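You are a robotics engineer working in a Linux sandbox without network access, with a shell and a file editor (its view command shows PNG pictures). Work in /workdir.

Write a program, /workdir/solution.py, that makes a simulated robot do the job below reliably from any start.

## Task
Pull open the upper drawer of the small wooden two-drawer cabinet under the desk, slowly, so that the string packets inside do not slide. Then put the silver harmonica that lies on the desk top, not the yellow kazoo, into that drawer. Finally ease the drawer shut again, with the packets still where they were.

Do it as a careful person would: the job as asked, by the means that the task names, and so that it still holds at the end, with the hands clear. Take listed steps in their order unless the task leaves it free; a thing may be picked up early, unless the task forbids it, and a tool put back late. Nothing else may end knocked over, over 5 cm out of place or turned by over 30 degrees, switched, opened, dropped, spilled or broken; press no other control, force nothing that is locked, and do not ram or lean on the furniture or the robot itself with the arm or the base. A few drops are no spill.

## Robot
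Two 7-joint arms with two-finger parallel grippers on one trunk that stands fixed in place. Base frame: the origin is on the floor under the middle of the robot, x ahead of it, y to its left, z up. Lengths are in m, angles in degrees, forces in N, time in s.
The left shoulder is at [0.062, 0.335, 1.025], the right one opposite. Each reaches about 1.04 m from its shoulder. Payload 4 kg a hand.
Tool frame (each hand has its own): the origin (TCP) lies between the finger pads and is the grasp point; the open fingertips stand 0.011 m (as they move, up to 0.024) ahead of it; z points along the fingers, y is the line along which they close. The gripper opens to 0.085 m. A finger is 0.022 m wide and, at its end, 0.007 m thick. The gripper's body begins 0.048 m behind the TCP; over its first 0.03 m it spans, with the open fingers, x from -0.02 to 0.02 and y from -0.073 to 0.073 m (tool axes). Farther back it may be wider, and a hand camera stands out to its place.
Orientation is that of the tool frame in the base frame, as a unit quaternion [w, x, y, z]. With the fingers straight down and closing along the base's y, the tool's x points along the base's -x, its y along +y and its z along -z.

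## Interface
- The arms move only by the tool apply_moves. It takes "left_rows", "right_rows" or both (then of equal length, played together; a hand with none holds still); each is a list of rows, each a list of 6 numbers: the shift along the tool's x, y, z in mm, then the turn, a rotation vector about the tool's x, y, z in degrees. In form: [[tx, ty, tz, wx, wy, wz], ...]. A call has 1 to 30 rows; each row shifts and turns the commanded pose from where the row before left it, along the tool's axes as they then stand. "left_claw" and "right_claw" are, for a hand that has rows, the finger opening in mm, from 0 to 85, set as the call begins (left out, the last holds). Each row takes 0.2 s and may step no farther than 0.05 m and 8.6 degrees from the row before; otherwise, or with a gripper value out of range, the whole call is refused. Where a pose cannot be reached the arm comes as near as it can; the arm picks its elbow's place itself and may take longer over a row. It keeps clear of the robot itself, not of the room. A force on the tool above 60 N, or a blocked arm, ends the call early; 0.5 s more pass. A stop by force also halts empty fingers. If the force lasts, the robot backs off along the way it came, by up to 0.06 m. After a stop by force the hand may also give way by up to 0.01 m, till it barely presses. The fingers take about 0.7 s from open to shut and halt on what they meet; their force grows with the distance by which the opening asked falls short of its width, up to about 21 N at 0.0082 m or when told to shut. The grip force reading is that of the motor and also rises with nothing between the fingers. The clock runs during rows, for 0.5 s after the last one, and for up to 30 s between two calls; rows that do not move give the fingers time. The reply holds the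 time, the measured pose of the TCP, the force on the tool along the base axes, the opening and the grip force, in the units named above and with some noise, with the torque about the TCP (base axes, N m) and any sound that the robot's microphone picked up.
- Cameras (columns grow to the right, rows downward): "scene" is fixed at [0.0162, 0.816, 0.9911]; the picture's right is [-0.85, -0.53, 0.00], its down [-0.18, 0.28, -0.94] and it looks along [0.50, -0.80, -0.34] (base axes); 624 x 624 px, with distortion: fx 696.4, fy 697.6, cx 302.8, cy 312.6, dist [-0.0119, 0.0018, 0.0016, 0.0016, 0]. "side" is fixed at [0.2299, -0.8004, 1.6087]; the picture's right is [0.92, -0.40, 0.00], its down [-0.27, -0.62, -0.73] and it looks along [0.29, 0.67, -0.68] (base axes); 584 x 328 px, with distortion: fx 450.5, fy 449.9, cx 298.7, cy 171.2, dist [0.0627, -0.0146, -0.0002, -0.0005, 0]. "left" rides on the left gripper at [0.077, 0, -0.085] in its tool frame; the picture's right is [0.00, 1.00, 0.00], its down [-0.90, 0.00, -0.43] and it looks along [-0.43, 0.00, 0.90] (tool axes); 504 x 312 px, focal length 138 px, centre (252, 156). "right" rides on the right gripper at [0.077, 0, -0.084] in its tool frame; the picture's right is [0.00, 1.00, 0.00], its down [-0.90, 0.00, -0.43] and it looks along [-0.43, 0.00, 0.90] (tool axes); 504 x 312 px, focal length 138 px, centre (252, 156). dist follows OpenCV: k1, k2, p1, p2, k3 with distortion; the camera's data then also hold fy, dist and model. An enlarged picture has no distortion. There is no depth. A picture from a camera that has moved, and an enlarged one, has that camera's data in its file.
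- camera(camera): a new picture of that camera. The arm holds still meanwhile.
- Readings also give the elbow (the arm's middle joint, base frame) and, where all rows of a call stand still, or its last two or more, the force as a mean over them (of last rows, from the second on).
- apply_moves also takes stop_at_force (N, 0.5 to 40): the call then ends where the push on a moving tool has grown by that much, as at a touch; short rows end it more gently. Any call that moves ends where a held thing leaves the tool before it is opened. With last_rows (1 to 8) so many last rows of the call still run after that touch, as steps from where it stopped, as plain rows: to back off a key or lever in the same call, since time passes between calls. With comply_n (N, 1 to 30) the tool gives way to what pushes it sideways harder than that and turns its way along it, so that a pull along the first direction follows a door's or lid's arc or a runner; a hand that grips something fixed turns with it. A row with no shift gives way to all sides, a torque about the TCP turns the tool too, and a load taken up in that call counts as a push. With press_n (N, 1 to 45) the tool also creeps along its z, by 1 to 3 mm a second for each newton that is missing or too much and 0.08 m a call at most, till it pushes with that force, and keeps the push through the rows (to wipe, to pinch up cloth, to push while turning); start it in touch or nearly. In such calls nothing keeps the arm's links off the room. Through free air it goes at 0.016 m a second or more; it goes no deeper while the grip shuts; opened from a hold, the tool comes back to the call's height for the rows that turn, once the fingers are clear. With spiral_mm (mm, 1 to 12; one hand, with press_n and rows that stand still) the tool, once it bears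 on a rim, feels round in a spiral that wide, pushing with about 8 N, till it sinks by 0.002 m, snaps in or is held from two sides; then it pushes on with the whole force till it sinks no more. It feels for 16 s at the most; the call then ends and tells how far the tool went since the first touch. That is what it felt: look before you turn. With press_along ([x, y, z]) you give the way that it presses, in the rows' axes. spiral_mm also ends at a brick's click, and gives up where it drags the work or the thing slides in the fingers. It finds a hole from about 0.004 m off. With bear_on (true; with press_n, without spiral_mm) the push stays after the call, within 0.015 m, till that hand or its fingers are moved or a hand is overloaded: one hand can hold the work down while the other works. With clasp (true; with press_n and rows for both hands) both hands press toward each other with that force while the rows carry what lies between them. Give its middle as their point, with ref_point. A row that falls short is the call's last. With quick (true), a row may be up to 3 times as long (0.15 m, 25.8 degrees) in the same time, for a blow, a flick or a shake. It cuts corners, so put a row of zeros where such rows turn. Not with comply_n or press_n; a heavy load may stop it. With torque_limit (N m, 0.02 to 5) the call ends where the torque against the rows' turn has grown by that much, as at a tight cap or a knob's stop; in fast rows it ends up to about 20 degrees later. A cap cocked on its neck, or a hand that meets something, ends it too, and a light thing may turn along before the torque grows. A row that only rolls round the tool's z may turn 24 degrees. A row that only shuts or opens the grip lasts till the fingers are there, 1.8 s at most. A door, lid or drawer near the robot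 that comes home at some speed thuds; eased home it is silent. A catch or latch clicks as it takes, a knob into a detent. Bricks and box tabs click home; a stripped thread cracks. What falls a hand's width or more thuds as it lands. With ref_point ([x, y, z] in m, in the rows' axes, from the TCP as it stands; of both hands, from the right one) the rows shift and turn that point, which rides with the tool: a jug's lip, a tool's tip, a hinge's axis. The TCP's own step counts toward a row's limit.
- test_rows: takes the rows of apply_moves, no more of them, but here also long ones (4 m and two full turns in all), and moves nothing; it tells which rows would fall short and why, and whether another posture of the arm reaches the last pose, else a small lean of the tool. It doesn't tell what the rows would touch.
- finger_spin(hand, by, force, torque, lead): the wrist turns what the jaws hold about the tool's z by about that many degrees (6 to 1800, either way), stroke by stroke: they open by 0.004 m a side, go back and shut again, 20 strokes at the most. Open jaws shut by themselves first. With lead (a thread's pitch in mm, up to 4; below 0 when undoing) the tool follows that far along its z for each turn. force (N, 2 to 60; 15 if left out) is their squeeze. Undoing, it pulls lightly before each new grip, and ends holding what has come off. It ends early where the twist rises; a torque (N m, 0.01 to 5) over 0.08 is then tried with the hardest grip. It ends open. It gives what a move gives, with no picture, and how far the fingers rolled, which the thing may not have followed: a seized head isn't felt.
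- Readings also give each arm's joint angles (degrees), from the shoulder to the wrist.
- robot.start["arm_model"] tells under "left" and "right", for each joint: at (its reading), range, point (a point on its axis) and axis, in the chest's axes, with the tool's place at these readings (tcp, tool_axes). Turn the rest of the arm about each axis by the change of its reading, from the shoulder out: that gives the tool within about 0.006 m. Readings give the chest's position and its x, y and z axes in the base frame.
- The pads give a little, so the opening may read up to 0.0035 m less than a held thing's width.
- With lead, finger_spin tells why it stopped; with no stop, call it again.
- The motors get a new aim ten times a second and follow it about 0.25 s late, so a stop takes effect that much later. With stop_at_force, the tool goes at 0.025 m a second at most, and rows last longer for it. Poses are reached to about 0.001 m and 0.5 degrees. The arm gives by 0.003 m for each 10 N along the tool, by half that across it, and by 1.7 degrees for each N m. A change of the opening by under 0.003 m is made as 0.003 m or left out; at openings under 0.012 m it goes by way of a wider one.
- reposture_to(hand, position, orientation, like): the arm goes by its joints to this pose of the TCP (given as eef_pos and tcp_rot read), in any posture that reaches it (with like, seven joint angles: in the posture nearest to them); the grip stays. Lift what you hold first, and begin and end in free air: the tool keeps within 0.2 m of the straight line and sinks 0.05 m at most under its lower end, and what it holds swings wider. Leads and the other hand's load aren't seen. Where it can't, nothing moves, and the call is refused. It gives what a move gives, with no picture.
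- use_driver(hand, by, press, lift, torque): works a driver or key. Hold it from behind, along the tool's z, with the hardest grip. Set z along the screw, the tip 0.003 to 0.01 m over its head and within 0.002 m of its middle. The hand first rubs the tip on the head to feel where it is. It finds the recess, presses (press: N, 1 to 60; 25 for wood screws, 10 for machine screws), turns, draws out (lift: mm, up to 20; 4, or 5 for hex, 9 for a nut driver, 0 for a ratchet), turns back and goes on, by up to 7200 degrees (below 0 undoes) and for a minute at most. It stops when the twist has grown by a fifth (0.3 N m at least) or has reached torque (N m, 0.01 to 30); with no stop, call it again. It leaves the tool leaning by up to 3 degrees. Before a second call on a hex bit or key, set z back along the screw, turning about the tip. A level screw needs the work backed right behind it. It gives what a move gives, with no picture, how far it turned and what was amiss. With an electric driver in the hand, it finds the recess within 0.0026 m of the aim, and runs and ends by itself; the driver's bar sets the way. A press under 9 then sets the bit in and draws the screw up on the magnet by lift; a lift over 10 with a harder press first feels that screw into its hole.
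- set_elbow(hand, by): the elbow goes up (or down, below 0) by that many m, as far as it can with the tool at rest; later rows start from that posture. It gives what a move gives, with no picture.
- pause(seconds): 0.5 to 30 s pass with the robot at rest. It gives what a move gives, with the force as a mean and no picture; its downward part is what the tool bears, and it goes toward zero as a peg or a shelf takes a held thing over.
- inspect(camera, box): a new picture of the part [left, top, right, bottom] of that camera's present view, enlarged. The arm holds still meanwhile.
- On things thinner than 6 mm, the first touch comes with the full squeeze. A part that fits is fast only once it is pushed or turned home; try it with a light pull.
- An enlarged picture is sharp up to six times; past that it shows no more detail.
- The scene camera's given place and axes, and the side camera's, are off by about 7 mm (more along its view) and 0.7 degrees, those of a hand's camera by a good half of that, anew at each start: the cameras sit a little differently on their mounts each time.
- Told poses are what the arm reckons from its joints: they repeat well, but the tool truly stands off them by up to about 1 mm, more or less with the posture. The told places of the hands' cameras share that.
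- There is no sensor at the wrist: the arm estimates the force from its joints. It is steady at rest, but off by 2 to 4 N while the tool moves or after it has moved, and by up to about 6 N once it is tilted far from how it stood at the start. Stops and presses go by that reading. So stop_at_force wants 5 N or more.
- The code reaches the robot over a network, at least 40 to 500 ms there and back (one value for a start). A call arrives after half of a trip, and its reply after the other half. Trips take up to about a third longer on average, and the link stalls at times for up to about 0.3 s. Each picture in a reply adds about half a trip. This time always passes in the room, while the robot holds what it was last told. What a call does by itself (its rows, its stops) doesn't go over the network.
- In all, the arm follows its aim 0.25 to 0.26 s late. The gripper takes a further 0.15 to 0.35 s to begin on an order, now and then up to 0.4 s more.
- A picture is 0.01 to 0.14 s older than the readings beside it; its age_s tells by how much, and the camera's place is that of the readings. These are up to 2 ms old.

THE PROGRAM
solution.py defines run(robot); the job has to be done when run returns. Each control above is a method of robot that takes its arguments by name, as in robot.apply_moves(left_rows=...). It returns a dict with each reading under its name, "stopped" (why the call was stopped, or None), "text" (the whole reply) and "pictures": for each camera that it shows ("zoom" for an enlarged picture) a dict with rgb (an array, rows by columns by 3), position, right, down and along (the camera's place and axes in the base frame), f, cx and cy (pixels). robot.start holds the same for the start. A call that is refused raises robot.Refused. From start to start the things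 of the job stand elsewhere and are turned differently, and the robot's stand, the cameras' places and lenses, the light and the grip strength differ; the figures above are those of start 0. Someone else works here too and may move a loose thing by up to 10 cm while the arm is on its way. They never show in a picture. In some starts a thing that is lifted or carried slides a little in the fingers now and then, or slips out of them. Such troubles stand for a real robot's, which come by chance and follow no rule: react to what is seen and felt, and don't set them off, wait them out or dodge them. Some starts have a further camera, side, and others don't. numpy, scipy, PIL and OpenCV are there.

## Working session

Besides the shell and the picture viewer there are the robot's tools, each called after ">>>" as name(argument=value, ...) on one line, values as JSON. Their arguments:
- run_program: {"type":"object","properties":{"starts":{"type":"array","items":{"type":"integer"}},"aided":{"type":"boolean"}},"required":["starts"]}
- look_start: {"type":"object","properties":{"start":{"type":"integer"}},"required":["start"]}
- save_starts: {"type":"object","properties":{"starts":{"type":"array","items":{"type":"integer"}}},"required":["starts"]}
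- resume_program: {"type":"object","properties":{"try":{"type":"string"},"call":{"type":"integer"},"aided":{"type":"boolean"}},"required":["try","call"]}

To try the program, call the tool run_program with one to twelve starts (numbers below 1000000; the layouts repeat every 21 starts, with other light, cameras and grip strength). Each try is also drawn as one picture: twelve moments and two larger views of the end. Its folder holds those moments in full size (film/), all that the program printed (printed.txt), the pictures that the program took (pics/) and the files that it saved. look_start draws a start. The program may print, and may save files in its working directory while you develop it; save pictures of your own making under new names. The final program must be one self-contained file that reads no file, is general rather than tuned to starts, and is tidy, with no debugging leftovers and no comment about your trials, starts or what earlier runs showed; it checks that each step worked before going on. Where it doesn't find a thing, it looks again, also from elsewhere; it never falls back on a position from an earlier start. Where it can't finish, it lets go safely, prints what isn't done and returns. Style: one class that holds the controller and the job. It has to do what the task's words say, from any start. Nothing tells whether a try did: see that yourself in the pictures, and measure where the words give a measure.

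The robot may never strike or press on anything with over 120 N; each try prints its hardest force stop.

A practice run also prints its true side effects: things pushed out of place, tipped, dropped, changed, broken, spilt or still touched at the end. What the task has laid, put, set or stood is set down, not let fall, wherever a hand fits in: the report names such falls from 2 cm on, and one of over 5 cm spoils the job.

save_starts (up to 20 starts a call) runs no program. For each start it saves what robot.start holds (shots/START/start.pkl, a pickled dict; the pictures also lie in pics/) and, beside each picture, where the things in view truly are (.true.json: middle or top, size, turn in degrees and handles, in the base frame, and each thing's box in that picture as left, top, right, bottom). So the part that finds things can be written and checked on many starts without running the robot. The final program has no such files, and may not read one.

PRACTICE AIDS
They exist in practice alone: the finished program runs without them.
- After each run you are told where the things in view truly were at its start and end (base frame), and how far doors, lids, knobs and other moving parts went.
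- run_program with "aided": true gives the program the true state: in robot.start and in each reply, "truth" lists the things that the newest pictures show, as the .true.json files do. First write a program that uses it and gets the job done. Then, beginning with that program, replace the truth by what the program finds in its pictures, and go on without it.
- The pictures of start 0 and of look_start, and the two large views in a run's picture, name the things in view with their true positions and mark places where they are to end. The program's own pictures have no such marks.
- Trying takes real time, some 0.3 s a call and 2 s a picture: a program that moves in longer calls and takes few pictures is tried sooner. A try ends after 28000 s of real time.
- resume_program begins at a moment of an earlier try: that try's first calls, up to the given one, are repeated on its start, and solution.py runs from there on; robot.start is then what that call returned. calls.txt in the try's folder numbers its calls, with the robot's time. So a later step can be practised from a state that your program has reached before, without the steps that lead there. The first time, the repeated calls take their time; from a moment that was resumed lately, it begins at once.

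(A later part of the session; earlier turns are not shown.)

View /workdir/runs/035_start129/film.png

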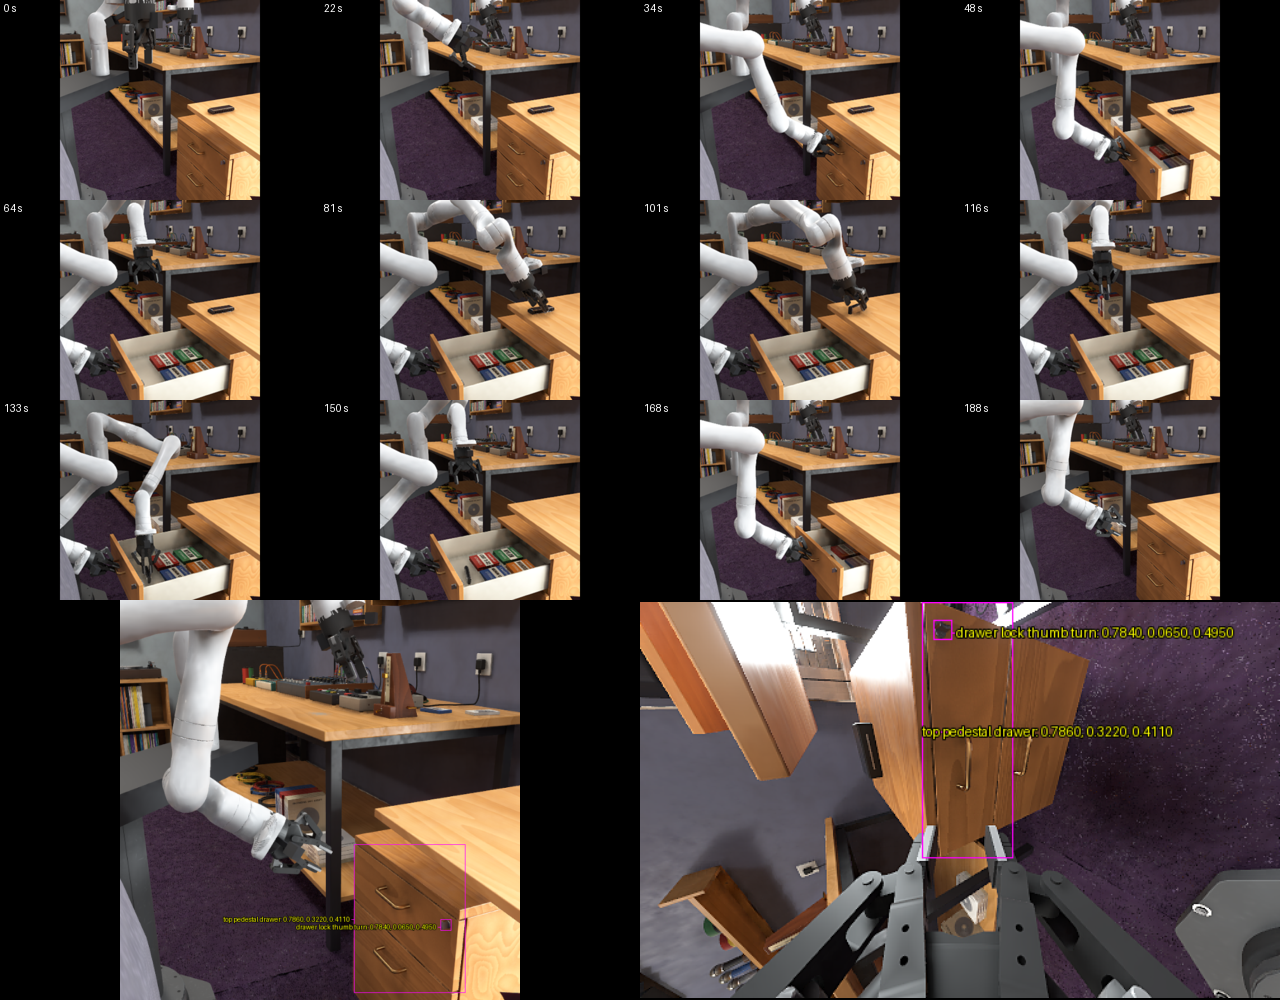

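```bash
cd /workdir && sed -n 400,1041p solution.py
```

```text
        views = []
        for picture in pictures:
            _, green, blue = self.colours(picture["rgb"])
            views.append((picture, np.clip((green - blue) / (green + blue) / 0.15, -1, 1)))
        found = self.match(views, lambda margin: self.contrast(outline(margin), outline(-margin)),
                           BASE, ((-0.8, 0.8), (0.2, 1.2)), np.arange(-120, 121, 4), 0.0125, count=4)
        return [frame for score, frame in found if score > 0.35]

    def front_in(self, picture, front, slack):
        """The frame of the drawer's front near the given one, by the edges of its handle, or None."""
        bar, right = self.place(front, BAR), self.axes_of(front)[:, 0]
        down = np.cross(bar - picture["position"], right)
        down /= np.linalg.norm(down)
        flat = self.flatten(picture, bar - 0.16 * (right + down), right, down, (0.32, 0.32), 0.001)
        shade = np.log(self.colours(flat["rgb"])[1] + 5)
        edges = np.hypot(*(k * ndimage.gaussian_filter(shade, (1.0, 3.0), order=(k, 0)) for k in (1, 2)))
        edges = np.tanh(ndimage.gaussian_filter(edges, 2.0) / 0.08) * flat["clear"]

        def patch(rights, downs):
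            return [self.local(front, bar + x * right + y * down) for y in downs for x in rights]

        on_bar = patch(np.linspace(-0.044, 0.044, 9), (-0.004, 0, 0.004))
        beside = patch(np.linspace(-0.03, 0.03, 5), (-0.014, 0.014))
        beyond = patch((-0.085, -0.062, 0.062, 0.085), (-0.004, 0, 0.004))
        score, frame = self.match([(flat, edges)], lambda _: self.contrast(on_bar, beside + beyond),
                                  front, ((-slack, slack),) * 2, [0], 0.002)[0]
        return frame if score > 0.5 else None

    def desk_in(self, picture):
        """The frame of the desk's corner over the cabinet if both edges of its bright top show, or None."""
        def edges(insets):
            side = [(inset, inward, DESK_TOP) for inset in insets for inward in np.linspace(0.08, 0.3, 20)]
            front = [(right, inset - DESK_FLARE * right, DESK_TOP)
                     for inset in insets for right in np.linspace(0.15, 0.35, 20)]
            return side, front

        light = self.colours(self.filled(picture["rgb"], picture["clear"] > 0)).sum(axis=0)
        over_cabinet = self.grid(self.cabinet, np.linspace(0, 0.4, 20), np.linspace(-0.1, 0.3, 20), DESK_TOP)
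        light = np.minimum(light / np.percentile(self.sample(picture, light, over_cabinet), 85), 1.0) ** 2
        inner, outer = np.array(edges((0.005, 0.015, 0.025))), np.array(edges((-0.005, -0.015, -0.025)))
        _, frame = self.match([(picture, light)], lambda _: self.contrast(np.vstack(inner), np.vstack(outer)),
                              self.cabinet, ((-0.12, 0.15), (-0.2, 0.05)), [0], 0.005)[0]
        inside, outside = (self.sample(picture, light, self.place(frame, points)) for points in (inner, outer))
        return frame if (inside - outside).mean(axis=1).min() > 0.25 else None

    def lying_in(self, view, box, frame, window, height, halo=0.0):
        """The frame of a long box that lies at a height and shows in a view's feature image, or None.

        The halo is how far the feature spreads beyond the box.
        """
        box = np.add(box, [[-halo, -halo, height], [halo, halo, height]])

        def probes(margin):
            return self.contrast(self.box_edges(box, margin, (0, 1)), self.box_edges(box, -margin - halo, (0, 1)))

        score, found = self.match([view], probes, frame, window, np.arange(0, 180, 6), 0.004, count=3)[0]
        return found if score > 0.35 else None

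    def against_desk(self, picture, window):
        """A view from above of a window on the desk, its colours, and the colours of the wood around."""
        around = np.add(window, (-0.1, 0.1))
        flat = self.from_above(picture, self.desk, around, DESK_TOP)
        rows, columns = np.indices(flat["clear"].shape)
        right, inward = around[0, 0] + PIXEL * columns, around[1, 1] - PIXEL * rows
        on_desk = (flat["clear"] > 0) & (right > 0.005) & (inward > 0.005 - DESK_FLARE * right)
        wood = self.colours(cv2.medianBlur(self.filled(flat["rgb"], on_desk), 61))
        return flat, np.where(on_desk, self.colours(flat["rgb"]), wood), wood

    def harmonica_on_desk(self, picture, window):
        """The frame of something of the harmonica's shape that is darker or greyer than the desk, or None."""
        flat, colours, wood = self.against_desk(picture, window)
        darker_than_shadow = np.maximum(0.85 - colours[0] / wood[0], 0)
        bluer = colours[2] / colours[0] - wood[2] / wood[0]
        feature = np.clip((darker_than_shadow + bluer) / 0.4, 0, 1)
        return self.lying_in((flat, feature), HARMONICA, self.desk, window, DESK_TOP, halo=0.0015)

    def kazoo_in(self, picture, window):
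        """The frame of something of the kazoo's shape that is yellower than the desk, or None."""
        flat, colours, wood = self.against_desk(picture, window)
        _, green, blue = np.log(colours / wood)
        feature = np.clip((green - blue) / 0.4, 0, 1)
        return self.lying_in((flat, feature), KAZOO_BODY, self.desk, window, DESK_TOP)

    def changes_in_drawer(self, picture):
        """A view from above of the drawer, and an image of what has changed since it was opened."""
        window = self.drawer_window() + (-0.06, 0.06)
        flats = [self.from_above(view, self.front, window, DRAWER_FLOOR) for view in (picture, self.drawer_view)]
        now, before = (np.log(self.colours(flat["rgb"])) for flat in flats)
        now -= np.median(now - before, axis=(1, 2), keepdims=True)
        change = np.maximum(now - ndimage.maximum_filter(before, (1, 5, 5)),
                            ndimage.minimum_filter(before, (1, 5, 5)) - now)
        return flats[0], np.clip(change.max(axis=0) / 0.3, 0, 1) * flats[0]["clear"]

    def packets_shifted(self, changes, harmonica):
        """Whether more than a few square centimetres of the packets, away from the harmonica, have changed."""
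        points = self.grid(self.front, *(np.arange(*span, PIXEL) for span in self.drawer_window()), DRAWER_FLOOR)
        on_packets = np.any([self.gap(points, box) < 0.01 for box in self.packets], axis=0)
        away = self.gap(points - DRAWER_FLOOR * UP, (harmonica, *HARMONICA)) > 0.03
        return ((self.sample(*changes, points) > 0.9) & on_packets & away).sum() * PIXEL ** 2 > 6e-4

    def drawer_window(self):
        """The part of the drawer's inside that stands out of the cabinet."""
        return np.array([DRAWER_INSIDE[0], (DRAWER_INSIDE[1][0], self.travel + 0.02)])

    def packets_in(self, picture):
        """Boxes around the coloured packets on the drawer's pale floor."""
        window = self.drawer_window()
        tint = np.log(self.colours(self.from_above(picture, self.front, window, PACKETS_TOP)["rgb"]))
        tint -= tint.mean(axis=0)
        coloured = np.uint8(np.ptp(tint - np.median(tint, axis=(1, 2), keepdims=True), axis=0) > 0.3)
        coloured = cv2.morphologyEx(coloured, cv2.MORPH_OPEN, np.ones((5, 5)))
        groups, _ = ndimage.label(cv2.dilate(coloured, np.ones((31, 31))))
        boxes = []
        for rows, columns in ndimage.find_objects(groups * coloured):
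            right = window[0, 0] + PIXEL * np.array([columns.start, columns.stop])
            inward = window[1, 1] - PIXEL * np.array([rows.stop, rows.start])
            if inward[1] > window[1, 1] - 0.045:
                inward[1] = DRAWER_INSIDE[1][1]
            if min(np.ptp(right), np.ptp(inward)) > 0.03:
                boxes.append((self.front, (right[0], inward[0], 0.0), (right[1], inward[1], PACKETS_TOP)))
        return boxes

    # ---------------------------------------------------------------- the drawer

    def find_cabinet(self):
        """Find the cabinet by its outline, and tell its front by the handle."""
        pictures = {hand: self.masked(hand, self.robot.start["pictures"][hand]) for hand in HANDS}
        for heading, pitch in ((0, 65), (35, 55), (-35, 55), (None, None)):
            for guess in self.cabinets_in(pictures.values()):
                def facing(hand):
                    offset = self.local(guess, pictures[hand]["position"]) - BAR
                    return -offset[1] / np.linalg.norm(offset)

                hand = max(HANDS, key=facing)
                if facing(hand) > 0.15:
                    closer = self.look_closer(hand, pictures[hand], self.place(guess, BAR), 0.35)
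                    self.cabinet = self.front_in(closer, guess, 0.04)
                    if self.cabinet is not None:
                        return
            if heading is not None:
                for hand in HANDS:
                    view = self.at_height(self.shoulder(hand) * [1, 0.7, 1] + [0.4, 0, 0], SWING_HEIGHT + 0.05)
                    self.swing(hand, view, self.pointing(heading, pitch))
                pictures = {hand: self.look(hand) for hand in HANDS}
        raise RuntimeError("the cabinet was not found")

    def side_of(self, hand):
        """How far a shoulder stands to the right of the drawer's way."""
        return self.local(self.cabinet, self.shoulder(hand))[0]

    def choose_hands(self):
        """The arm in line with the drawer pulls it, and the one beside it carries.

        The puller takes the bar from above and below, leaning a little to its arm's
        side, or as far as its reach asks.
        """
        self.puller, self.carrier = sorted(HANDS, key=lambda hand: abs(self.side_of(hand)))
        bar = self.place(self.cabinet, BAR)
        lean = 0.4 * (self.bearing(self.puller, self.place(self.cabinet, BAR - [0, PULL / 2, 0])) - self.cabinet[2])
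        choices = (self.pointing(self.cabinet[2], 35) @ Rotation.from_euler("ZY", [90, slant], degrees=True).as_matrix()
                   for slant in sorted(range(-40, 41, 5), key=lambda slant: abs(slant + lean)))
        self.pulling_axes = min(
            choices, key=lambda axes: max(self.stretch(self.puller, bar - BITE * axes[:, 2], axes), REACH + 0.005))

    def way_to_handle(self):
        """Points that lead from beside the desk's edge to just before the handle."""
        ahead = self.pulling_axes[:, 2]
        before = self.place(self.front, BAR) - 0.075 * ahead
        over_front = [self.at_height(before + 0.03 * ahead, 0.575)] if self.travel > 0.05 else []
        return [self.place(self.cabinet, [0.0, OUTSIDE, 0.6]), *over_front, before]

    def take_handle(self):
        """Grip the bar: sight it from close by, slide the fingers around it and feel for the drawer's front."""
        hand, axes = self.puller, self.pulling_axes
        inward = self.axes_of(self.cabinet)[:, 1]
        first, *others = self.way_to_handle()
        self.swing(hand, first, axes)
        for point in others:
            self.go(hand, point, axes, speed=0.12, opening=AJAR)
        for aside in (0.0, 0.02, -0.02):
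            if aside:
                self.go(hand, others[-1] + aside * axes[:, 0] - 0.01 * axes[:, 2], axes, speed=0.06)
            front = self.front_in(self.look(hand), self.front, 0.025)
            if front is None:
                continue
            grip = self.place(front, BAR) - BITE * axes[:, 2]
            self.go(hand, grip - 0.04 * axes[:, 2], axes, speed=0.08)
            self.feel(hand, grip)
            if np.linalg.norm(self.pose(hand)[0] - grip) < 0.012:
                self.feel(hand, grip + 0.02 * inward, speed=0.015)
                self.move(hand, self.pose(hand)[0] - 0.003 * inward, axes, speed=0.02)
                self.set_fingers(hand, 0.0)
                if self.holds_bar():
                    self.on_handle = True
                    if self.shut_position is None:
                        self.shut_position = self.pose(hand)[0]
                    self.track_drawer()
                    return
                self.set_fingers(hand, AJAR)
            self.go(hand, self.pose(hand)[0] - 0.05 * axes[:, 2], speed=0.05)
        raise RuntimeError("the handle could not be gripped")

    def holds_bar(self):
        return 0.005 < self.opening(self.puller) < 0.014

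    def track_drawer(self):
        """Tell from the hand on the handle how far the drawer stands open."""
        self.travel = (self.shut_position - self.pose(self.puller)[0]) @ self.axes_of(self.cabinet)[:, 1]

    def slide_drawer(self, travel, **options):
        """Move the hand that holds the handle along the runners, and grip anew if the bar slips out."""
        shift = (self.travel - travel) * self.axes_of(self.cabinet)[:, 1]
        stopped = self.move(self.puller, self.pose(self.puller)[0] + shift, **options)
        if stopped:
            self.set_fingers(self.puller, 0.0)
        self.track_drawer()
        if not self.holds_bar():
            self.release_handle()
            self.take_handle()

    def release_handle(self):
        """Let go of the handle and take the hand out to beside the desk's edge."""
        hand = self.puller
        self.set_fingers(hand, AJAR)
        self.on_handle = False
        position, axes = self.pose(hand)
        self.move(hand, position - 0.045 * axes[:, 2], speed=0.05, stop_at_force=12)
        for point in self.way_to_handle()[-2::-1]:
            self.go(hand, point, speed=0.1)

    def pull_out(self):
        for _ in range(3):
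            if self.travel < PULL - 0.02:
                self.slide_drawer(PULL, speed=SLOW, comply_n=8)
        if self.travel < PULL - 0.05:
            raise RuntimeError(f"the drawer came out by only {self.travel:.2f} m")

    def open_drawer(self):
        self.find_cabinet()
        self.choose_hands()
        self.park(self.carrier)
        self.take_handle()
        self.slide_drawer(0.025, speed=0.016, stop_at_force=20)
        if self.travel < 0.012:
            raise RuntimeError("the drawer does not give to a light pull")
        self.pull_out()
        # The hand's way along the runners tells the cabinet's place better than a picture does.
        x, y, _ = self.shut_position - self.pose(self.puller)[0]
        bar = self.shut_position + BITE * self.pulling_axes[:, 2]
        self.cabinet = self.shifted((bar[0], bar[1], np.degrees(np.arctan2(y, x))), -BAR[0], -BAR[1])

    def ease_home(self):
        """Push the drawer on at an even creep till it meets its stop. Returns whether it did."""
        step = 1000 * CREEP * ROW_TIME * self.pose(self.puller)[1].T @ self.axes_of(self.cabinet)[:, 1]
        rows = [[*step.tolist(), 0.0, 0.0, 0.0]] * 30
        stopped = self.call("apply_moves", **{self.puller + "_rows": rows}, stop_at_force=10)["stopped"]
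        self.track_drawer()
        return bool(stopped) and self.travel < 0.006

    def shut_drawer(self):
        for _ in range(3):
            if self.travel > 0.02:
                self.slide_drawer(0.008, speed=SLOW, comply_n=8)
        home = self.travel < 0.02 and any(self.ease_home() for _ in range(3))
        self.release_handle()
        front = self.front_in(self.look(self.puller), self.cabinet, 0.05)
< truncated lines 268-348 >
..._WIDTH))

    def entry(self, position, axes, height):
        """Where the hand waits, in the open, before it goes to a grip."""
        if height == DESK_TOP:
            return position + 0.06 * UP - 0.07 * self.level(axes)
        return self.at_height(position, CARRY_HEIGHT)

    def plan_grip(self, frame, height):
        """The squarest grip across the harmonica that is in reach and clear (pose, opening, pitch), or None."""
        boxes = self.obstacles(height)
        choices = itertools.product(range(42, 91, 4), range(-36, 37, 4), (0, 180))
        for pitch, skew, flip in sorted(choices, key=lambda choice: abs(choice[0] - 54) / 12 + abs(choice[1]) / 10):
            heading = frame[2] + skew + flip
            if np.cos(np.radians(heading - self.bearing(self.carrier, frame))) < -0.1:
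                continue
            axes = self.pointing(heading, pitch)
            position = self.gripping_position(frame, axes, height)
            way = np.vstack([np.linspace(position, position + LIFT * UP, 4),
                             np.linspace(position + LIFT * UP, self.entry(position, axes, height), 6)])
            if self.stretch(self.carrier, way, axes).max() > REACH:
                continue
            for spare in (0.04, 0.022):
                opening = min(HARMONICA_WIDTH + 0.0005 * abs(skew) + spare, WIDE)
                if self.clearance(way, axes, np.vstack(self.hand_shape(opening)), boxes).min() > 0.004:
                    return position, axes, opening, pitch
        return None

    def plan_rest(self, pitch):
        """Poses that lay the harmonica in the drawer, each with the height that may lie under it.

        The first is the roomiest on the free floor, if there is one. The last is in the
        middle of the drawer, on whatever lies there.
        """
        boxes = self.obstacles(DRAWER_FLOOR)
        across = self.across(pitch)
        held = np.outer(np.linspace(-0.032, 0.048, 5), self.level(across))
        held -= (self.tip_depth(across, HARMONICA_WIDTH) - 0.011) * UP
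        balls = np.vstack([*self.hand_shape(AJAR), np.c_[held @ across, np.full(len(held), HARMONICA_WIDTH / 2)]])

        def poses(rights, inwards, turn):
            axes = Rotation.from_euler("Z", turn, degrees=True).as_matrix() @ across
            height = self.gripping_position(BASE, axes, DRAWER_FLOOR)[2]
            return self.grid(self.front, np.atleast_1d(rights), np.atleast_1d(inwards), height).reshape(-1, 3), axes

        def merit(rights, inwards, turn):
            positions, axes = poses(rights, inwards, turn)
            room = np.minimum(self.clearance(positions, axes, balls, boxes),
                              REACH - self.stretch(self.carrier, positions, axes))
            off_middle = np.linalg.norm(self.local(self.front, positions)[:, :2] - (0.0, 0.2), axis=1)
            return np.minimum(room, 0.025) - 0.01 * off_middle - 2e-5 * abs(turn)

        rights, inwards = np.arange(-0.15, 0.16, 0.02), np.arange(0.06, self.travel, 0.02)
        guesses = []
        for turn in range(-135, 136, 15):
            merits = merit(rights, inwards, turn)
            i, j = divmod(merits.argmax(), len(inwards))
            guesses.append((merits.max(), rights[i], inwards[j], turn))
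        best = min((optimize.minimize(lambda free: -merit(*free)[0], guess, method="Nelder-Mead", options=dict(
            initial_simplex=np.vstack([guess, guess + np.diag([0.01, 0.01, 8.0])]), xatol=0.5, fatol=1e-4))
            for _, *guess in sorted(guesses)[-6:]), key=lambda fit: fit.fun)
        middle = self.place(self.cabinet, [0.0, OUTSIDE + 0.02, 0.0]) + 0.02 * self.level(across)
        places = [(best.x, 0.0)] if -best.fun > 0.003 else []
        places.append(((*self.local(self.front, middle)[:2], 0.0), PACKETS_TOP - DRAWER_FLOOR))
        return [(poses(*free)[0][0], poses(*free)[1], under) for free, under in places]

    def plan_drag(self, frame):
        """A hand and its pose that put the shut fingertips on the harmonica, as steep and central as reach allows."""
        def pose(hand, along, pitch):
            axes = self.pointing(self.bearing(hand, frame), pitch)
            spot = self.place(frame, [0.0, along, DESK_TOP + HARMONICA[1][2]])
            return hand, spot - self.fingertip(0.0) * axes[:, 2] + 0.011 * axes[:, 0], axes

        choices = itertools.product((self.carrier, self.puller), (0.0, 0.018, -0.018, 0.036, -0.036), range(60, 21, -2))
        plan = min(itertools.starmap(pose, choices), key=lambda plan: max(self.stretch(*plan), REACH - 0.003))
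        if self.stretch(*plan) > REACH + 0.01:
            raise RuntimeError("the harmonica is out of reach")
        return plan

    def way_nearer(self, frame):
        """A shift of the harmonica toward the desk's corner that keeps it on the desk and off the kazoo."""
        centre = self.at_height(frame, DESK_TOP)
        direct = self.place(self.desk, [0.11, 0.1, DESK_TOP]) - centre
        direct *= np.clip(np.linalg.norm(direct), 0.04, 0.14) / np.linalg.norm(direct)
        outline = self.place(frame, self.box_edges(np.add(HARMONICA, DESK_TOP * UP), 0.0, (0, 1)))

        def room(shift):
            swept = outline + np.linspace(0.1 * shift, shift, 10)[:, None]
            from_kazoo = min((self.gap(swept, box).min() for box in self.obstacles(DESK_TOP)), default=1.0)
            return min(from_kazoo, self.local(self.desk, centre + shift)[:2].min() - 0.04, 0.008)

        turns = (0, 20, -20, 40, -40, 60, -60)
        return max((Rotation.from_euler("Z", turn, degrees=True).apply(direct) for turn in turns), key=room)

    # ---------------------------------------------------------------- handling the harmonica

    def drag(self, hand, position, axes, shift):
        """Slide the harmonica over the desk under the shut fingertips."""
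        self.move(hand, position + 0.025 * UP, axes, speed=0.08, opening=0.0)
        self.feel(hand, position - 0.012 * UP, force=5, speed=0.02)
        if abs(self.pose(hand)[0][2] - position[2] - 0.003) < 0.011:
            press = dict(press_n=7, press_along=(-axes[2]).tolist())
            self.move(hand, self.pose(hand)[0], **press)
            self.move(hand, self.pose(hand)[0] + shift, speed=0.04, **press)

    def bring_nearer(self, frame):
        """Drag the harmonica to where the carrier can grip it, once a close look confirms its place.

        If only the puller reaches it, that hand first eases the drawer in a little, to
        have room to draw back from the handle, and pulls it out again afterwards.
        """
        hand, position, axes = self.plan_drag(frame)
        view = self.entry(position, axes, DESK_TOP)
        if hand == self.carrier:
            self.fly(hand, view, axes, opening=WIDE)
        else:
            self.park(self.carrier)
            self.slide_drawer(PULL - 0.09, speed=SLOW, comply_n=8)
            self.release_handle()
            self.swing(hand, view, axes)
            self.set_fingers(hand, WIDE)
        frame = self.sight_on_desk(hand, self.look(hand))
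        if frame is not None:
            plan = self.plan_drag(frame)
            if plan[0] == hand:
                self.drag(*plan, self.way_nearer(frame))
                self.withdraw(hand)
        if hand == self.puller:
            self.take_handle()
            self.pull_out()
            self.survey()

    def withdraw(self, hand):
        """Go straight up out of the drawer, or from the desk to where the camera sees the place it left."""
        position, axes = self.pose(hand)
        in_drawer = position[2] < DESK_TOP
        if position[2] < DESK_TOP + LIFT:
            self.move(hand, position + LIFT * UP, speed=0.05)
        if in_drawer:
            self.go(hand, self.at_height(position, CARRY_HEIGHT))
        else:
            self.go(hand, self.at_height(position - 0.07 * self.level(axes), DESK_TOP + 0.09), speed=0.1, opening=WIDE)

    def squeeze(self):
        """Shut the carrier's fingers. Returns whether they hold the harmonica."""
        self.set_fingers(self.carrier, 0.0)
        self.holding = 0.014 < self.opening(self.carrier) < 0.033
        return self.holding

    def lies_elsewhere(self, frame):
        """Whether the carrier's camera shows the harmonica on the desk, but away from a frame.

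        A doubt that the next search did not bear out is not raised again.
        """
        if self.near(frame, self.doubted, 0.015):
            return False
        seen = self.harmonica_on_desk(self.look(self.carrier), DESK_WINDOW)
        if seen is None or self.near(frame, seen, 0.025):
            return False
        self.doubted = frame
        return True

    def grip(self, frame, position, axes, opening):
        """Go down around the harmonica and shut the fingers. Returns whether they hold it."""
        hand, on_desk = self.carrier, position[2] > DESK_TOP
        self.go(hand, position + (LIFT if on_desk else OVER_WALLS) * UP, axes, speed=0.1, opening=opening)
        if on_desk and self.lies_elsewhere(frame):
            return False
        if self.feel(hand, position):
            if self.pose(hand)[0][2] > position[2] + 0.006:
                return False
            self.move(hand, self.pose(hand)[0] + 0.003 * UP, speed=0.02)
        if on_desk and self.lies_elsewhere(frame):
            return False
        if not self.squeeze():
            self.set_fingers(hand, opening)
        return self.holding

    def carry(self, position, axes=None, speed=0.12):
        """Move with the harmonica. Returns whether the fingers still hold it."""
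        stopped = self.move(self.carrier, position, axes, speed=speed)
        if (stopped or self.opening(self.carrier) < 0.014) and not self.squeeze():
            return False
        self.check_arrival(self.carrier, position, stopped)
        return True

    def lift(self):
        """Raise the harmonica and take it to the open, over the desk as long as possible."""
        position, axes = self.pose(self.carrier)
        if not self.carry(position + LIFT * UP, speed=0.05):
            return False
        if position[2] < DESK_TOP:
            return self.carry(self.at_height(position, CARRY_HEIGHT))
        corner = self.place(self.desk, [0.05, 0.06, CARRY_HEIGHT])
        return self.carry(corner, self.pointing(self.bearing(self.carrier, corner), np.degrees(np.arcsin(-axes[2, 2]))))

    def lay_down(self, places):
        """Lower the harmonica by feel at the first place that takes it, and let go. Returns whether it lies there."""
        hand = self.carrier
        for position, axes, under in places:
            above = self.at_height(position, CARRY_HEIGHT)
            if not (self.carry(above, axes) and self.carry(position + OVER_WALLS * UP)):
                return False
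            for force in (TOUCH, TOUCH, 10):
                self.feel(hand, position - 0.006 * UP, force=force)
                if not self.squeeze():
                    return False
                if self.pose(hand)[0][2] < position[2] + under + 0.01:
                    self.set_fingers(hand, AJAR)
                    self.holding = False
                    return True
            if not self.lift():
                return False
        raise RuntimeError("no place in the drawer takes the harmonica")

    def park(self, hand):
        """Hold a hand up before its shoulder, out of the other's way."""
        position = self.at_height(self.shoulder(hand) + [0.45, 0.0, 0.0], SWING_HEIGHT + 0.05)
        self.swing(hand, position, self.pointing(0, 65))

    def transfer(self):
        """Bring the harmonica into the drawer, starting afresh wherever it is moved to or slips."""
        hand = self.carrier
        found, sighted = self.search_desk(), None
        for _ in range(40):
            if found is None:
                raise RuntimeError("the harmonica was not found")
            frame, height = found
            plan = self.plan_grip(frame, height)
            if plan is None:
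                if height != DESK_TOP:
                    self.flaws.add("the harmonica slipped into the drawer, where the fingers cannot set it down anew")
                    return
                self.bring_nearer(frame)
                found, sighted = self.search_desk() or self.search_drawer(), None
                continue
            position, axes, opening, pitch = plan
            entry = self.entry(position, axes, height)
            if height == DESK_TOP and not self.near(frame, sighted, 0.02):
                self.fly(hand, entry, axes, opening=WIDE)
                found, sighted = self.search_desk(), frame
                continue
            if np.linalg.norm(entry - self.pose(hand)[0]) > 0.03:
                self.fly(hand, entry, axes)
            laid = self.grip(frame, position, axes, opening) and self.lift() and self.lay_down(self.plan_rest(pitch))
            in_drawer = self.pose(hand)[0][2] < DESK_TOP
            self.withdraw(hand)
            if in_drawer:
                found = self.search_drawer() or self.search_desk()
            else:
                found = self.search_desk() or self.search_drawer()
            sighted = None
            if laid and found is None:
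                self.flaws.add("the harmonica was felt to rest in the drawer, but is not seen there")
            if laid and (found is None or found[1] != DESK_TOP):
                return
        raise RuntimeError("the harmonica could not be held")

    def put_harmonica_in(self):
        self.survey()
        self.transfer()
        self.park(self.carrier)

    # ---------------------------------------------------------------- the job

    def let_go(self):
        """Set down what is held on whatever lies below, and take the hands off."""
        if self.holding:
            position = self.pose(self.carrier)[0]
            self.feel(self.carrier, self.at_height(position, DRAWER_FLOOR))
            self.set_fingers(self.carrier, AJAR)
            self.move(self.carrier, position + LIFT * UP, speed=0.05, stop_at_force=12)
        if self.on_handle:
            position, axes = self.pose(self.puller)
            self.set_fingers(self.puller, AJAR)
            self.move(self.puller, position - 0.045 * axes[:, 2], speed=0.05, stop_at_force=12)

    def work(self):
        steps = [("open the drawer", self.open_drawer),
                 ("put the harmonica in it", self.put_harmonica_in),
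                 ("shut the drawer", self.shut_drawer)]
        for done, (_, step) in enumerate(steps):
            try:
                step()
            except (RuntimeError, self.robot.Refused) as trouble:
                print(f"Not done: {', '.join(name for name, _ in steps[done:])} ({trouble}).")
                self.let_go()
                return
        print("The harmonica lies in the drawer and the drawer is shut.")
        for flaw in sorted(self.flaws):
            print(f"Not as asked: {flaw}.")


def run(robot):
    HarmonicaJob(robot).work()
```

```bash
cd /workdir && ls runs/035_start129 runs/035_start129/pics | grep -v json | tr '\n' ' '; echo; cut -c1-160 runs/035_start129/calls.txt
```

```text
runs/035_start129: calls.txt film film.png pics printed.txt solution.py  runs/035_start129/pics: 000_left.png 000_right.png 000_scene.png 000_side.png 001_zoom.png 009_right.png 026_left.png 027_zoom.png 029_left.png 030_left.png 031_zoom.png 034_left.png 035_zoom.png 037_left.png 040_left.png 046_left.png 047_zoom.png 050_left.png 051_zoom.png 053_left.png 056_left.png 079_left.png 080_zoom.png 093_right.png 
1 0.5 s inspect
2 9.2 s reposture_to
3 22.2 s reposture_to
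4 25.5 s apply_moves
5 28.4 s apply_moves
6 28.6 s camera
7 30.4 s apply_moves
8 34.0 s apply_moves
9 35.6 s apply_moves
10 36.9 s apply_moves
11 39.4 s apply_moves
12 42.9 s apply_moves
13 47.8 s apply_moves
14 52.7 s apply_moves
15 58.1 s apply_moves
16 61.9 s reposture_to
17 64.0 s apply_moves
18 64.2 s camera
19 64.7 s inspect
20 67.5 s apply_moves
21 67.7 s camera
22 68.2 s camera
23 68.8 s inspect
24 72.7 s apply_moves
25 72.9 s camera
26 73.5 s inspect
27 76.0 s apply_moves
28 76.2 s camera
29 80.5 s apply_moves
30 80.7 s camera
31 84.0 s apply_moves
32 86.9 s apply_moves
33 88.8 s apply_moves
34 90.9 s apply_moves
35 91.1 s camera
36 91.7 s inspect
37 93.8 s apply_moves
38 94.0 s camera
39 94.6 s inspect
40 97.1 s apply_moves
41 97.3 s camera
42 101.5 s apply_moves
43 101.7 s camera
44 105.0 s apply_moves
45 107.5 s apply_moves
46 111.4 s apply_moves
47 115.9 s apply_moves
48 120.0 s apply_moves
49 125.3 s apply_moves
50 129.4 s apply_moves
51 131.4 s apply_moves
52 132.8 s apply_moves
53 134.7 s apply_moves
54 136.4 s apply_moves
55 138.3 s apply_moves
56 140.8 s apply_moves
57 143.3 s apply_moves
58 147.6 s apply_moves
59 149.6 s apply_moves
60 149.8 s camera
61 150.2 s inspect
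62 153.2 s apply_moves
63 157.5 s reposture_to
64 162.6 s apply_moves
65 167.7 s apply_moves
66 172.8 s apply_moves
67 178.8 s apply_moves
68 181.3 s apply_moves
69 184.2 s apply_moves
70 187.7 s apply_moves
71 187.9 s camera
```

```bash
cd /workdir && cat grid.py | head -30; P=runs/035_start129/pics; python3 grid.py 3 0.85 $P/035_zoom.png $P/040_left.png $P/047_zoom.png $P/051_zoom.png $P/056_left.png $P/080_zoom.png; sed -n 665,750p solution.py
```

```text
import sys,cv2,numpy as np,os
def grid(ims,nc,out,scale=1.0):
    ims=[cv2.resize(i,None,fx=scale,fy=scale,interpolation=cv2.INTER_AREA) if scale!=1 else i for i in ims]
    H=max(i.shape[0] for i in ims);W=max(i.shape[1] for i in ims)
    nr=(len(ims)+nc-1)//nc
    M=np.zeros((H*nr,W*nc,3),np.uint8)
    for k,i in enumerate(ims): M[k//nc*H:k//nc*H+i.shape[0],k%nc*W:k%nc*W+i.shape[1]]=i
    cv2.imwrite(out,M)
if __name__=='__main__':
    ims=[]
    for f in sys.argv[3:]:
        im=cv2.imread(f); cv2.putText(im,f.split('/')[1][-9:]+' '+os.path.basename(f)[:-4],(5,15),0,0.45,(0,255,0),1); ims.append(im)
    grid(ims,int(sys.argv[1]),'viz/g.png',float(sys.argv[2]))
        self.release_handle()
        front = self.front_in(self.look(self.puller), self.cabinet, 0.05)
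        if not home or (front is not None and self.local(self.cabinet, front * [1, 1, 0])[1] < -0.015):
            raise RuntimeError("the drawer still stands ajar")

    # ---------------------------------------------------------------- looking about

    def across(self, pitch):
        """Tool axes with which the carrier points across the drawer."""
        return self.pointing(self.cabinet[2] + 90 * np.sign(self.side_of(self.carrier)), pitch)

    def look_into_drawer(self):
        """An enlarged picture of the open drawer, always from the same place above it."""
        hand, axes = self.carrier, self.across(65)
        position = self.place(self.cabinet, [0.0, OUTSIDE, CARRY_HEIGHT]) - 0.12 * self.level(axes)
        self.fly(hand, position, axes, opening=WIDE)
        return self.look_closer(hand, self.look(hand), self.place(self.front, [0.0, 0.2, DRAWER_FLOOR]), 0.46)

    def look_over_desk(self, right, inward):
        """A picture from the carrier of the desk around a place in the cabinet's frame."""
        target = self.place(self.cabinet, [right, inward, SWING_HEIGHT])
        axes = self.pointing(self.bearing(self.carrier, target), 48)
        position = target - 0.22 * self.level(axes)
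        while self.stretch(self.carrier, position, axes) > REACH - 0.03:
            position -= 0.02 * self.level(axes)
        self.fly(self.carrier, position, axes, opening=WIDE)
        return self.look(self.carrier)

    def survey(self):
        """See where the packets lie in the drawer, and where the desk's corner is."""
        axes = self.across(65)
        self.swing(self.carrier, self.place(self.cabinet, [0.0, OUTSIDE, SWING_HEIGHT]) - 0.12 * self.level(axes), axes)
        self.drawer_view = self.look_into_drawer()
        self.packets = self.packets_in(self.drawer_view)
        for target in DESK_VIEWS:
            self.desk = self.desk_in(self.look_over_desk(*target))
            if self.desk is not None:
                return
        raise RuntimeError("the desk's corner was not found")

    def sight_on_desk(self, hand, picture):
        """The harmonica's frame if the hand's present picture and its enlargement show it on the desk."""
        frame = self.harmonica_on_desk(picture, DESK_WINDOW)
        if frame is None:
            return None
        centre = self.at_height(frame, DESK_TOP)
        closer = self.look_closer(hand, picture, centre, 0.3)
        around = self.local(self.desk, centre)[:2, None]
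        self.kazoo = self.kazoo_in(closer, around + (-0.16, 0.16))
        return self.harmonica_on_desk(closer, around + (-0.03, 0.03))

    def search_desk(self):
        """The harmonica's frame and the desk's height, looked for from here, then from elsewhere."""
        frame = self.sight_on_desk(self.carrier, self.look(self.carrier))
        for target in DESK_VIEWS:
            if frame is None:
                frame = self.sight_on_desk(self.carrier, self.look_over_desk(*target))
        return None if frame is None else (frame, DESK_TOP)

    def search_drawer(self):
        """The harmonica's frame in the drawer and the height of what it lies on, or None."""
        changes = self.changes_in_drawer(self.look_into_drawer())
        frame = self.lying_in(changes, HARMONICA, self.front, self.drawer_window(), DRAWER_FLOOR, halo=0.005)
        if frame is None:
            return None
        if self.packets_shifted(changes, frame):
            self.flaws.add("the packets have shifted")
        on_packets = any(self.gap(self.at_height(frame, DRAWER_FLOOR), box) == 0 for box in self.packets)
        return frame, PACKETS_TOP if on_packets else DRAWER_FLOOR

    # ---------------------------------------------------------------- planning for the harmonica

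    def obstacles(self, height):
        """Boxes that the hand keeps off while it works at a height. Overhangs reach down to the floor."""
        if height == DESK_TOP:
            return [] if self.kazoo is None else [(self.kazoo, KAZOO[0], np.add(KAZOO[1], DESK_TOP * UP))]
        boxes = [(self.desk, *DESK), (self.cabinet, *CABINET)]
        boxes += [(self.front, *box) for box in (*DRAWER_WALLS, PULLING_ARM)]
        return boxes + (self.packets if height == DRAWER_FLOOR else [])

    def gripping_position(self, centre, axes, height):
        """Where the TCP is when the fingers hold a harmonica that lies at a height."""
        return self.at_height(centre - 0.008 * axes[:, 2], height + 0.003 + self.tip_depth(axes, HARMONICA_WIDTH))

    def entry(self, position, axes, height):
        """Where the hand waits, in the open, before it goes to a grip."""
```

View /workdir/viz/g.png

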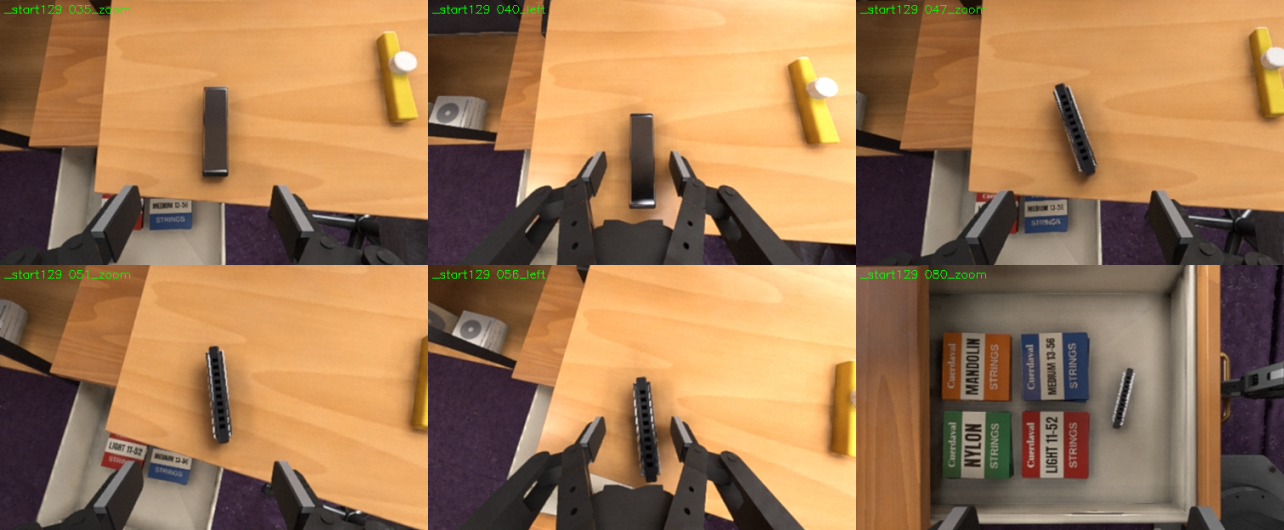

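```bash
cd /workdir && for s in 121 125 127 128 132 143 145; do echo "== $s"; awk '{printf "%s:%s(%s) ", $1, substr($4,1,3), $2}' runs/035_start$s/calls.txt | cut -d' ' -f16- | fold -w 220; echo; ls runs/035_start$s/pics | grep -v json | grep -v '^000' | sed 's/.png//' | tr '\n' ' '; echo; done
```

```text
== 121
16:rep(59.4) 17:app(61.4) 18:cam(61.5) 19:ins(61.7) 20:app(64.5) 21:cam(64.6) 22:cam(64.9) 23:ins(65.3) 24:app(68.5) 25:cam(68.6) 26:ins(69.0) 27:app(71.3) 28:cam(71.4) 29:app(75.7) 30:cam(75.8) 31:app(78.5) 32:app(80.8)
 33:app(84.3) 34:app(86.1) 35:app(88.1) 36:cam(88.2) 37:ins(88.6) 38:app(91.2) 39:cam(91.3) 40:ins(91.7) 41:app(94.0) 42:cam(94.1) 43:app(98.0) 44:cam(98.1) 45:app(101.2) 46:app(103.6) 47:app(105.4) 48:app(107.4) 49:cam(
107.5) 50:ins(108.0) 51:app(109.5) 52:cam(109.6) 53:ins(109.9) 54:app(112.3) 55:cam(112.4) 56:app(116.5) 57:cam(116.6) 58:app(119.7) 59:app(122.1) 60:app(123.5) 61:app(128.3) 62:app(132.2) 63:app(137.4) 64:app(141.9) 65:
app(143.6) 66:app(145.9) 67:app(148.2) 68:app(152.4) 69:app(158.0) 70:cam(158.1) 71:ins(158.4) 72:app(160.8) 73:rep(163.3) 74:app(168.3) 75:app(173.3) 76:app(178.3) 77:app(184.5) 78:app(187.0) 79:app(189.7) 80:app(193.1)
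 81:cam(193.2) 

001_zoom 009_right 026_left 027_zoom 029_left 030_left 031_zoom 034_left 035_zoom 037_left 040_left 048_left 049_zoom 052_left 053_zoom 055_left 058_left 064_left 065_zoom 068_left 069_zoom 071_left 074_left 091_left 092_zoom 105_right 
== 125
16:rep(63.8) 17:app(66.1) 18:cam(66.4) 19:ins(67.0) 20:app(70.2) 21:cam(70.5) 22:cam(71.2) 23:ins(72.0) 24:app(75.7) 25:cam(76.1) 26:ins(76.9) 27:app(79.1) 28:cam(79.5) 29:ins(80.3) 30:app(83.3) 31:cam(83.6) 32:app(88.7)
 33:cam(89.1) 34:app(92.5) 35:app(95.1) 36:app(98.8) 37:app(103.8) 38:app(108.1) 39:app(113.5) 40:app(118.5) 41:app(120.5) 42:app(123.0) 43:app(125.7) 44:app(130.1) 45:app(132.6) 46:cam(132.9) 47:ins(133.6) 48:app(136.4)
 49:rep(140.5) 50:app(145.8) 51:app(151.1) 52:app(156.4) 53:app(161.9) 54:app(164.6) 55:app(167.6) 56:app(171.3) 57:cam(171.6) 

001_zoom 009_right 027_left 028_zoom 030_left 031_left 033_zoom 035_left 036_zoom 039_left 040_zoom 043_left 046_left 064_left 065_zoom 079_right 
== 127
16:rep(58.4) 17:app(60.4) 18:cam(60.4) 19:ins(60.6) 20:app(63.2) 21:cam(63.3) 22:cam(63.5) 23:ins(63.9) 24:app(66.8) 25:cam(66.8) 26:ins(67.2) 27:app(69.7) 28:cam(69.8) 29:app(73.9) 30:cam(74.0) 31:app(76.9) 32:app(79.2)
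 33:app(81.8) 34:app(83.5) 35:app(85.5) 36:cam(85.5) 37:ins(85.9) 38:app(87.5) 39:cam(87.5) 40:ins(88.0) 41:app(90.2) 42:cam(90.3) 43:app(94.3) 44:cam(94.4) 45:app(97.4) 46:app(99.8) 47:app(101.5) 48:app(106.2) 49:app(11
0.2) 50:app(115.4) 51:app(120.1) 52:app(121.8) 53:app(124.2) 54:app(126.5) 55:app(130.7) 56:app(136.2) 57:cam(136.3) 58:ins(136.5) 59:app(138.9) 60:rep(141.4) 61:app(146.3) 62:app(151.3) 63:app(156.2) 64:app(162.0) 65:ap
p(165.2) 66:app(167.9) 67:app(171.2) 68:cam(171.3) 

001_zoom 009_right 026_left 027_zoom 029_left 030_left 031_zoom 034_left 035_zoom 037_left 040_left 048_left 049_zoom 051_left 052_zoom 054_left 057_left 075_left 076_zoom 090_right 
== 128
16:rep(60.7) 17:app(62.7) 18:cam(62.9) 19:ins(63.1) 20:app(65.9) 21:cam(66.0) 22:cam(66.3) 23:ins(66.8) 24:app(70.8) 25:cam(71.0) 26:ins(71.5) 27:app(74.4) 28:app(77.8) 29:app(78.9) 30:app(85.3) 31:app(87.8) 32:app(89.8)
 33:cam(90.0) 34:ins(90.5) 35:app(93.1) 36:cam(93.2) 37:ins(93.7) 38:app(96.1) 39:cam(96.2) 40:app(100.5) 41:cam(100.6) 42:app(103.6) 43:app(106.0) 44:app(109.3) 45:app(113.3) 46:app(117.3) 47:app(122.6) 48:app(127.4) 49
:app(129.2) 50:app(131.4) 51:app(133.9) 52:app(138.1) 53:app(140.0) 54:cam(140.1) 55:ins(140.4) 56:app(142.9) 57:rep(147.2) 58:app(152.2) 59:app(157.2) 60:app(162.3) 61:app(168.2) 62:app(170.4) 63:app(173.2) 64:app(176.7
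) 65:cam(176.9) 

001_zoom 009_right 026_left 027_zoom 029_left 030_left 031_zoom 034_left 035_zoom 044_left 045_zoom 048_left 049_zoom 052_left 054_left 072_left 073_zoom 086_right 
== 132
16:rep(62.5) 17:app(64.6) 18:cam(64.9) 19:ins(65.3) 20:app(68.4) 21:cam(68.6) 22:cam(69.2) 23:ins(69.9) 24:app(73.3) 25:cam(73.6) 26:ins(74.3) 27:app(77.3) 28:app(80.7) 29:app(81.8) 30:app(88.4) 31:app(90.9) 32:app(93.1)
 33:cam(93.4) 34:ins(94.1) 35:app(97.9) 36:cam(98.2) 37:ins(99.0) 38:app(101.8) 39:cam(102.0) 40:app(106.4) 41:cam(106.7) 42:app(109.9) 43:app(112.4) 44:app(115.8) 45:app(121.5) 46:app(125.7) 47:app(131.1) 48:app(135.8) 
49:app(137.8) 50:app(140.1) 51:app(142.7) 52:app(147.1) 53:app(152.8) 54:cam(153.1) 55:ins(153.6) 56:app(156.3) 57:rep(158.5) 58:app(163.6) 59:app(168.8) 60:app(174.0) 61:app(180.4) 62:app(183.0) 63:app(186.0) 64:app(189
.8) 65:cam(190.0) 

001_zoom 009_right 026_left 027_zoom 029_left 030_left 031_zoom 034_left 035_zoom 044_left 045_zoom 048_left 049_zoom 052_left 054_left 072_left 073_zoom 086_right 
== 143
16:rep(58.4) 17:app(60.4) 18:cam(60.5) 19:ins(60.7) 20:app(63.4) 21:cam(63.5) 22:cam(63.8) 23:ins(64.1) 24:app(68.5) 25:cam(68.6) 26:ins(69.0) 27:app(71.4) 28:cam(71.5) 29:app(75.3) 30:cam(75.5) 31:app(78.6) 32:app(81.0)
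 33:app(82.8) 34:app(84.6) 35:app(86.6) 36:cam(86.7) 37:ins(87.1) 38:app(88.6) 39:cam(88.7) 40:ins(89.2) 41:app(91.5) 42:cam(91.6) 43:app(95.5) 44:cam(95.7) 45:app(98.5) 46:app(100.9) 47:app(104.4) 48:app(108.4) 49:app(1
12.4) 50:app(117.5) 51:app(122.0) 52:app(123.8) 53:app(125.8) 54:app(128.2) 55:app(132.4) 56:app(134.2) 57:cam(134.3) 58:ins(134.5) 59:app(137.0) 60:rep(140.7) 61:app(145.7) 62:app(150.7) 63:app(155.7) 64:app(161.2) 65:a
pp(163.4) 66:app(166.3) 67:app(169.7) 68:cam(169.8) 

001_zoom 009_right 025_left 026_zoom 029_left 030_left 031_zoom 034_left 035_zoom 037_left 040_left 048_left 049_zoom 051_left 052_zoom 054_left 057_left 075_left 076_zoom 090_right 
== 145
16:rep(64.5) 17:app(66.9) 18:cam(67.3) 19:ins(68.1) 20:app(71.4) 21:cam(71.9) 22:cam(72.7) 23:ins(73.7) 24:app(76.5) 25:cam(77.0) 26:ins(78.0) 27:app(80.1) 28:cam(80.5) 29:ins(81.5) 30:app(84.4) 31:cam(84.8) 32:app(89.5)
 33:cam(89.9) 34:app(93.2) 35:app(95.9) 36:app(98.2) 37:app(101.4) 38:app(103.5) 39:app(105.9) 40:cam(106.3) 41:app(109.2) 42:cam(109.7) 43:app(112.8) 44:cam(113.2) 45:app(117.3) 46:cam(117.7) 47:app(122.4) 48:cam(122.9)
 49:ins(123.6) 50:app(127.0) 51:app(132.0) 52:app(137.3) 53:app(142.7) 54:app(145.7) 55:app(148.4) 56:app(153.9) 57:app(156.5) 58:app(160.8) 59:app(166.4) 60:app(171.4) 61:app(173.6) 62:app(176.1) 63:app(178.9) 64:app(18
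3.4) 65:app(185.6) 66:cam(186.1) 67:ins(186.8) 68:app(189.9) 69:rep(193.0) 70:app(198.4) 71:app(203.7) 72:app(209.1) 73:app(215.7) 74:app(218.4) 75:app(221.6) 76:app(225.3) 77:cam(225.8) 

001_zoom 009_right 027_left 028_zoom 030_left 031_left 033_zoom 035_left 036_zoom 039_left 040_zoom 043_left 046_left 055_left 058_left 060_left 063_left 065_left 066_zoom 090_left 091_zoom 104_right 
```

```bash
cd /workdir && P=runs/035_start145/pics; python3 grid.py 3 0.85 $P/028_zoom.png $P/040_zoom.png $P/046_left.png $P/055_left.png $P/066_zoom.png $P/091_zoom.png; cp viz/g.png viz/g145.png; A=runs/035_start121/pics; B=runs/035_start127/pics; C=runs/035_start143/pics; python3 grid.py 4 0.7 $A/040_left.png $A/049_zoom.png $A/065_zoom.png $A/092_zoom.png $B/035_zoom.png $B/040_left.png $B/049_zoom.png $B/076_zoom.png $C/035_zoom.png $C/040_left.png $C/049_zoom.png $C/076_zoom.png; cat runs/035_start145/printed.txt
```

```text
The harmonica lies in the drawer and the drawer is shut.
```

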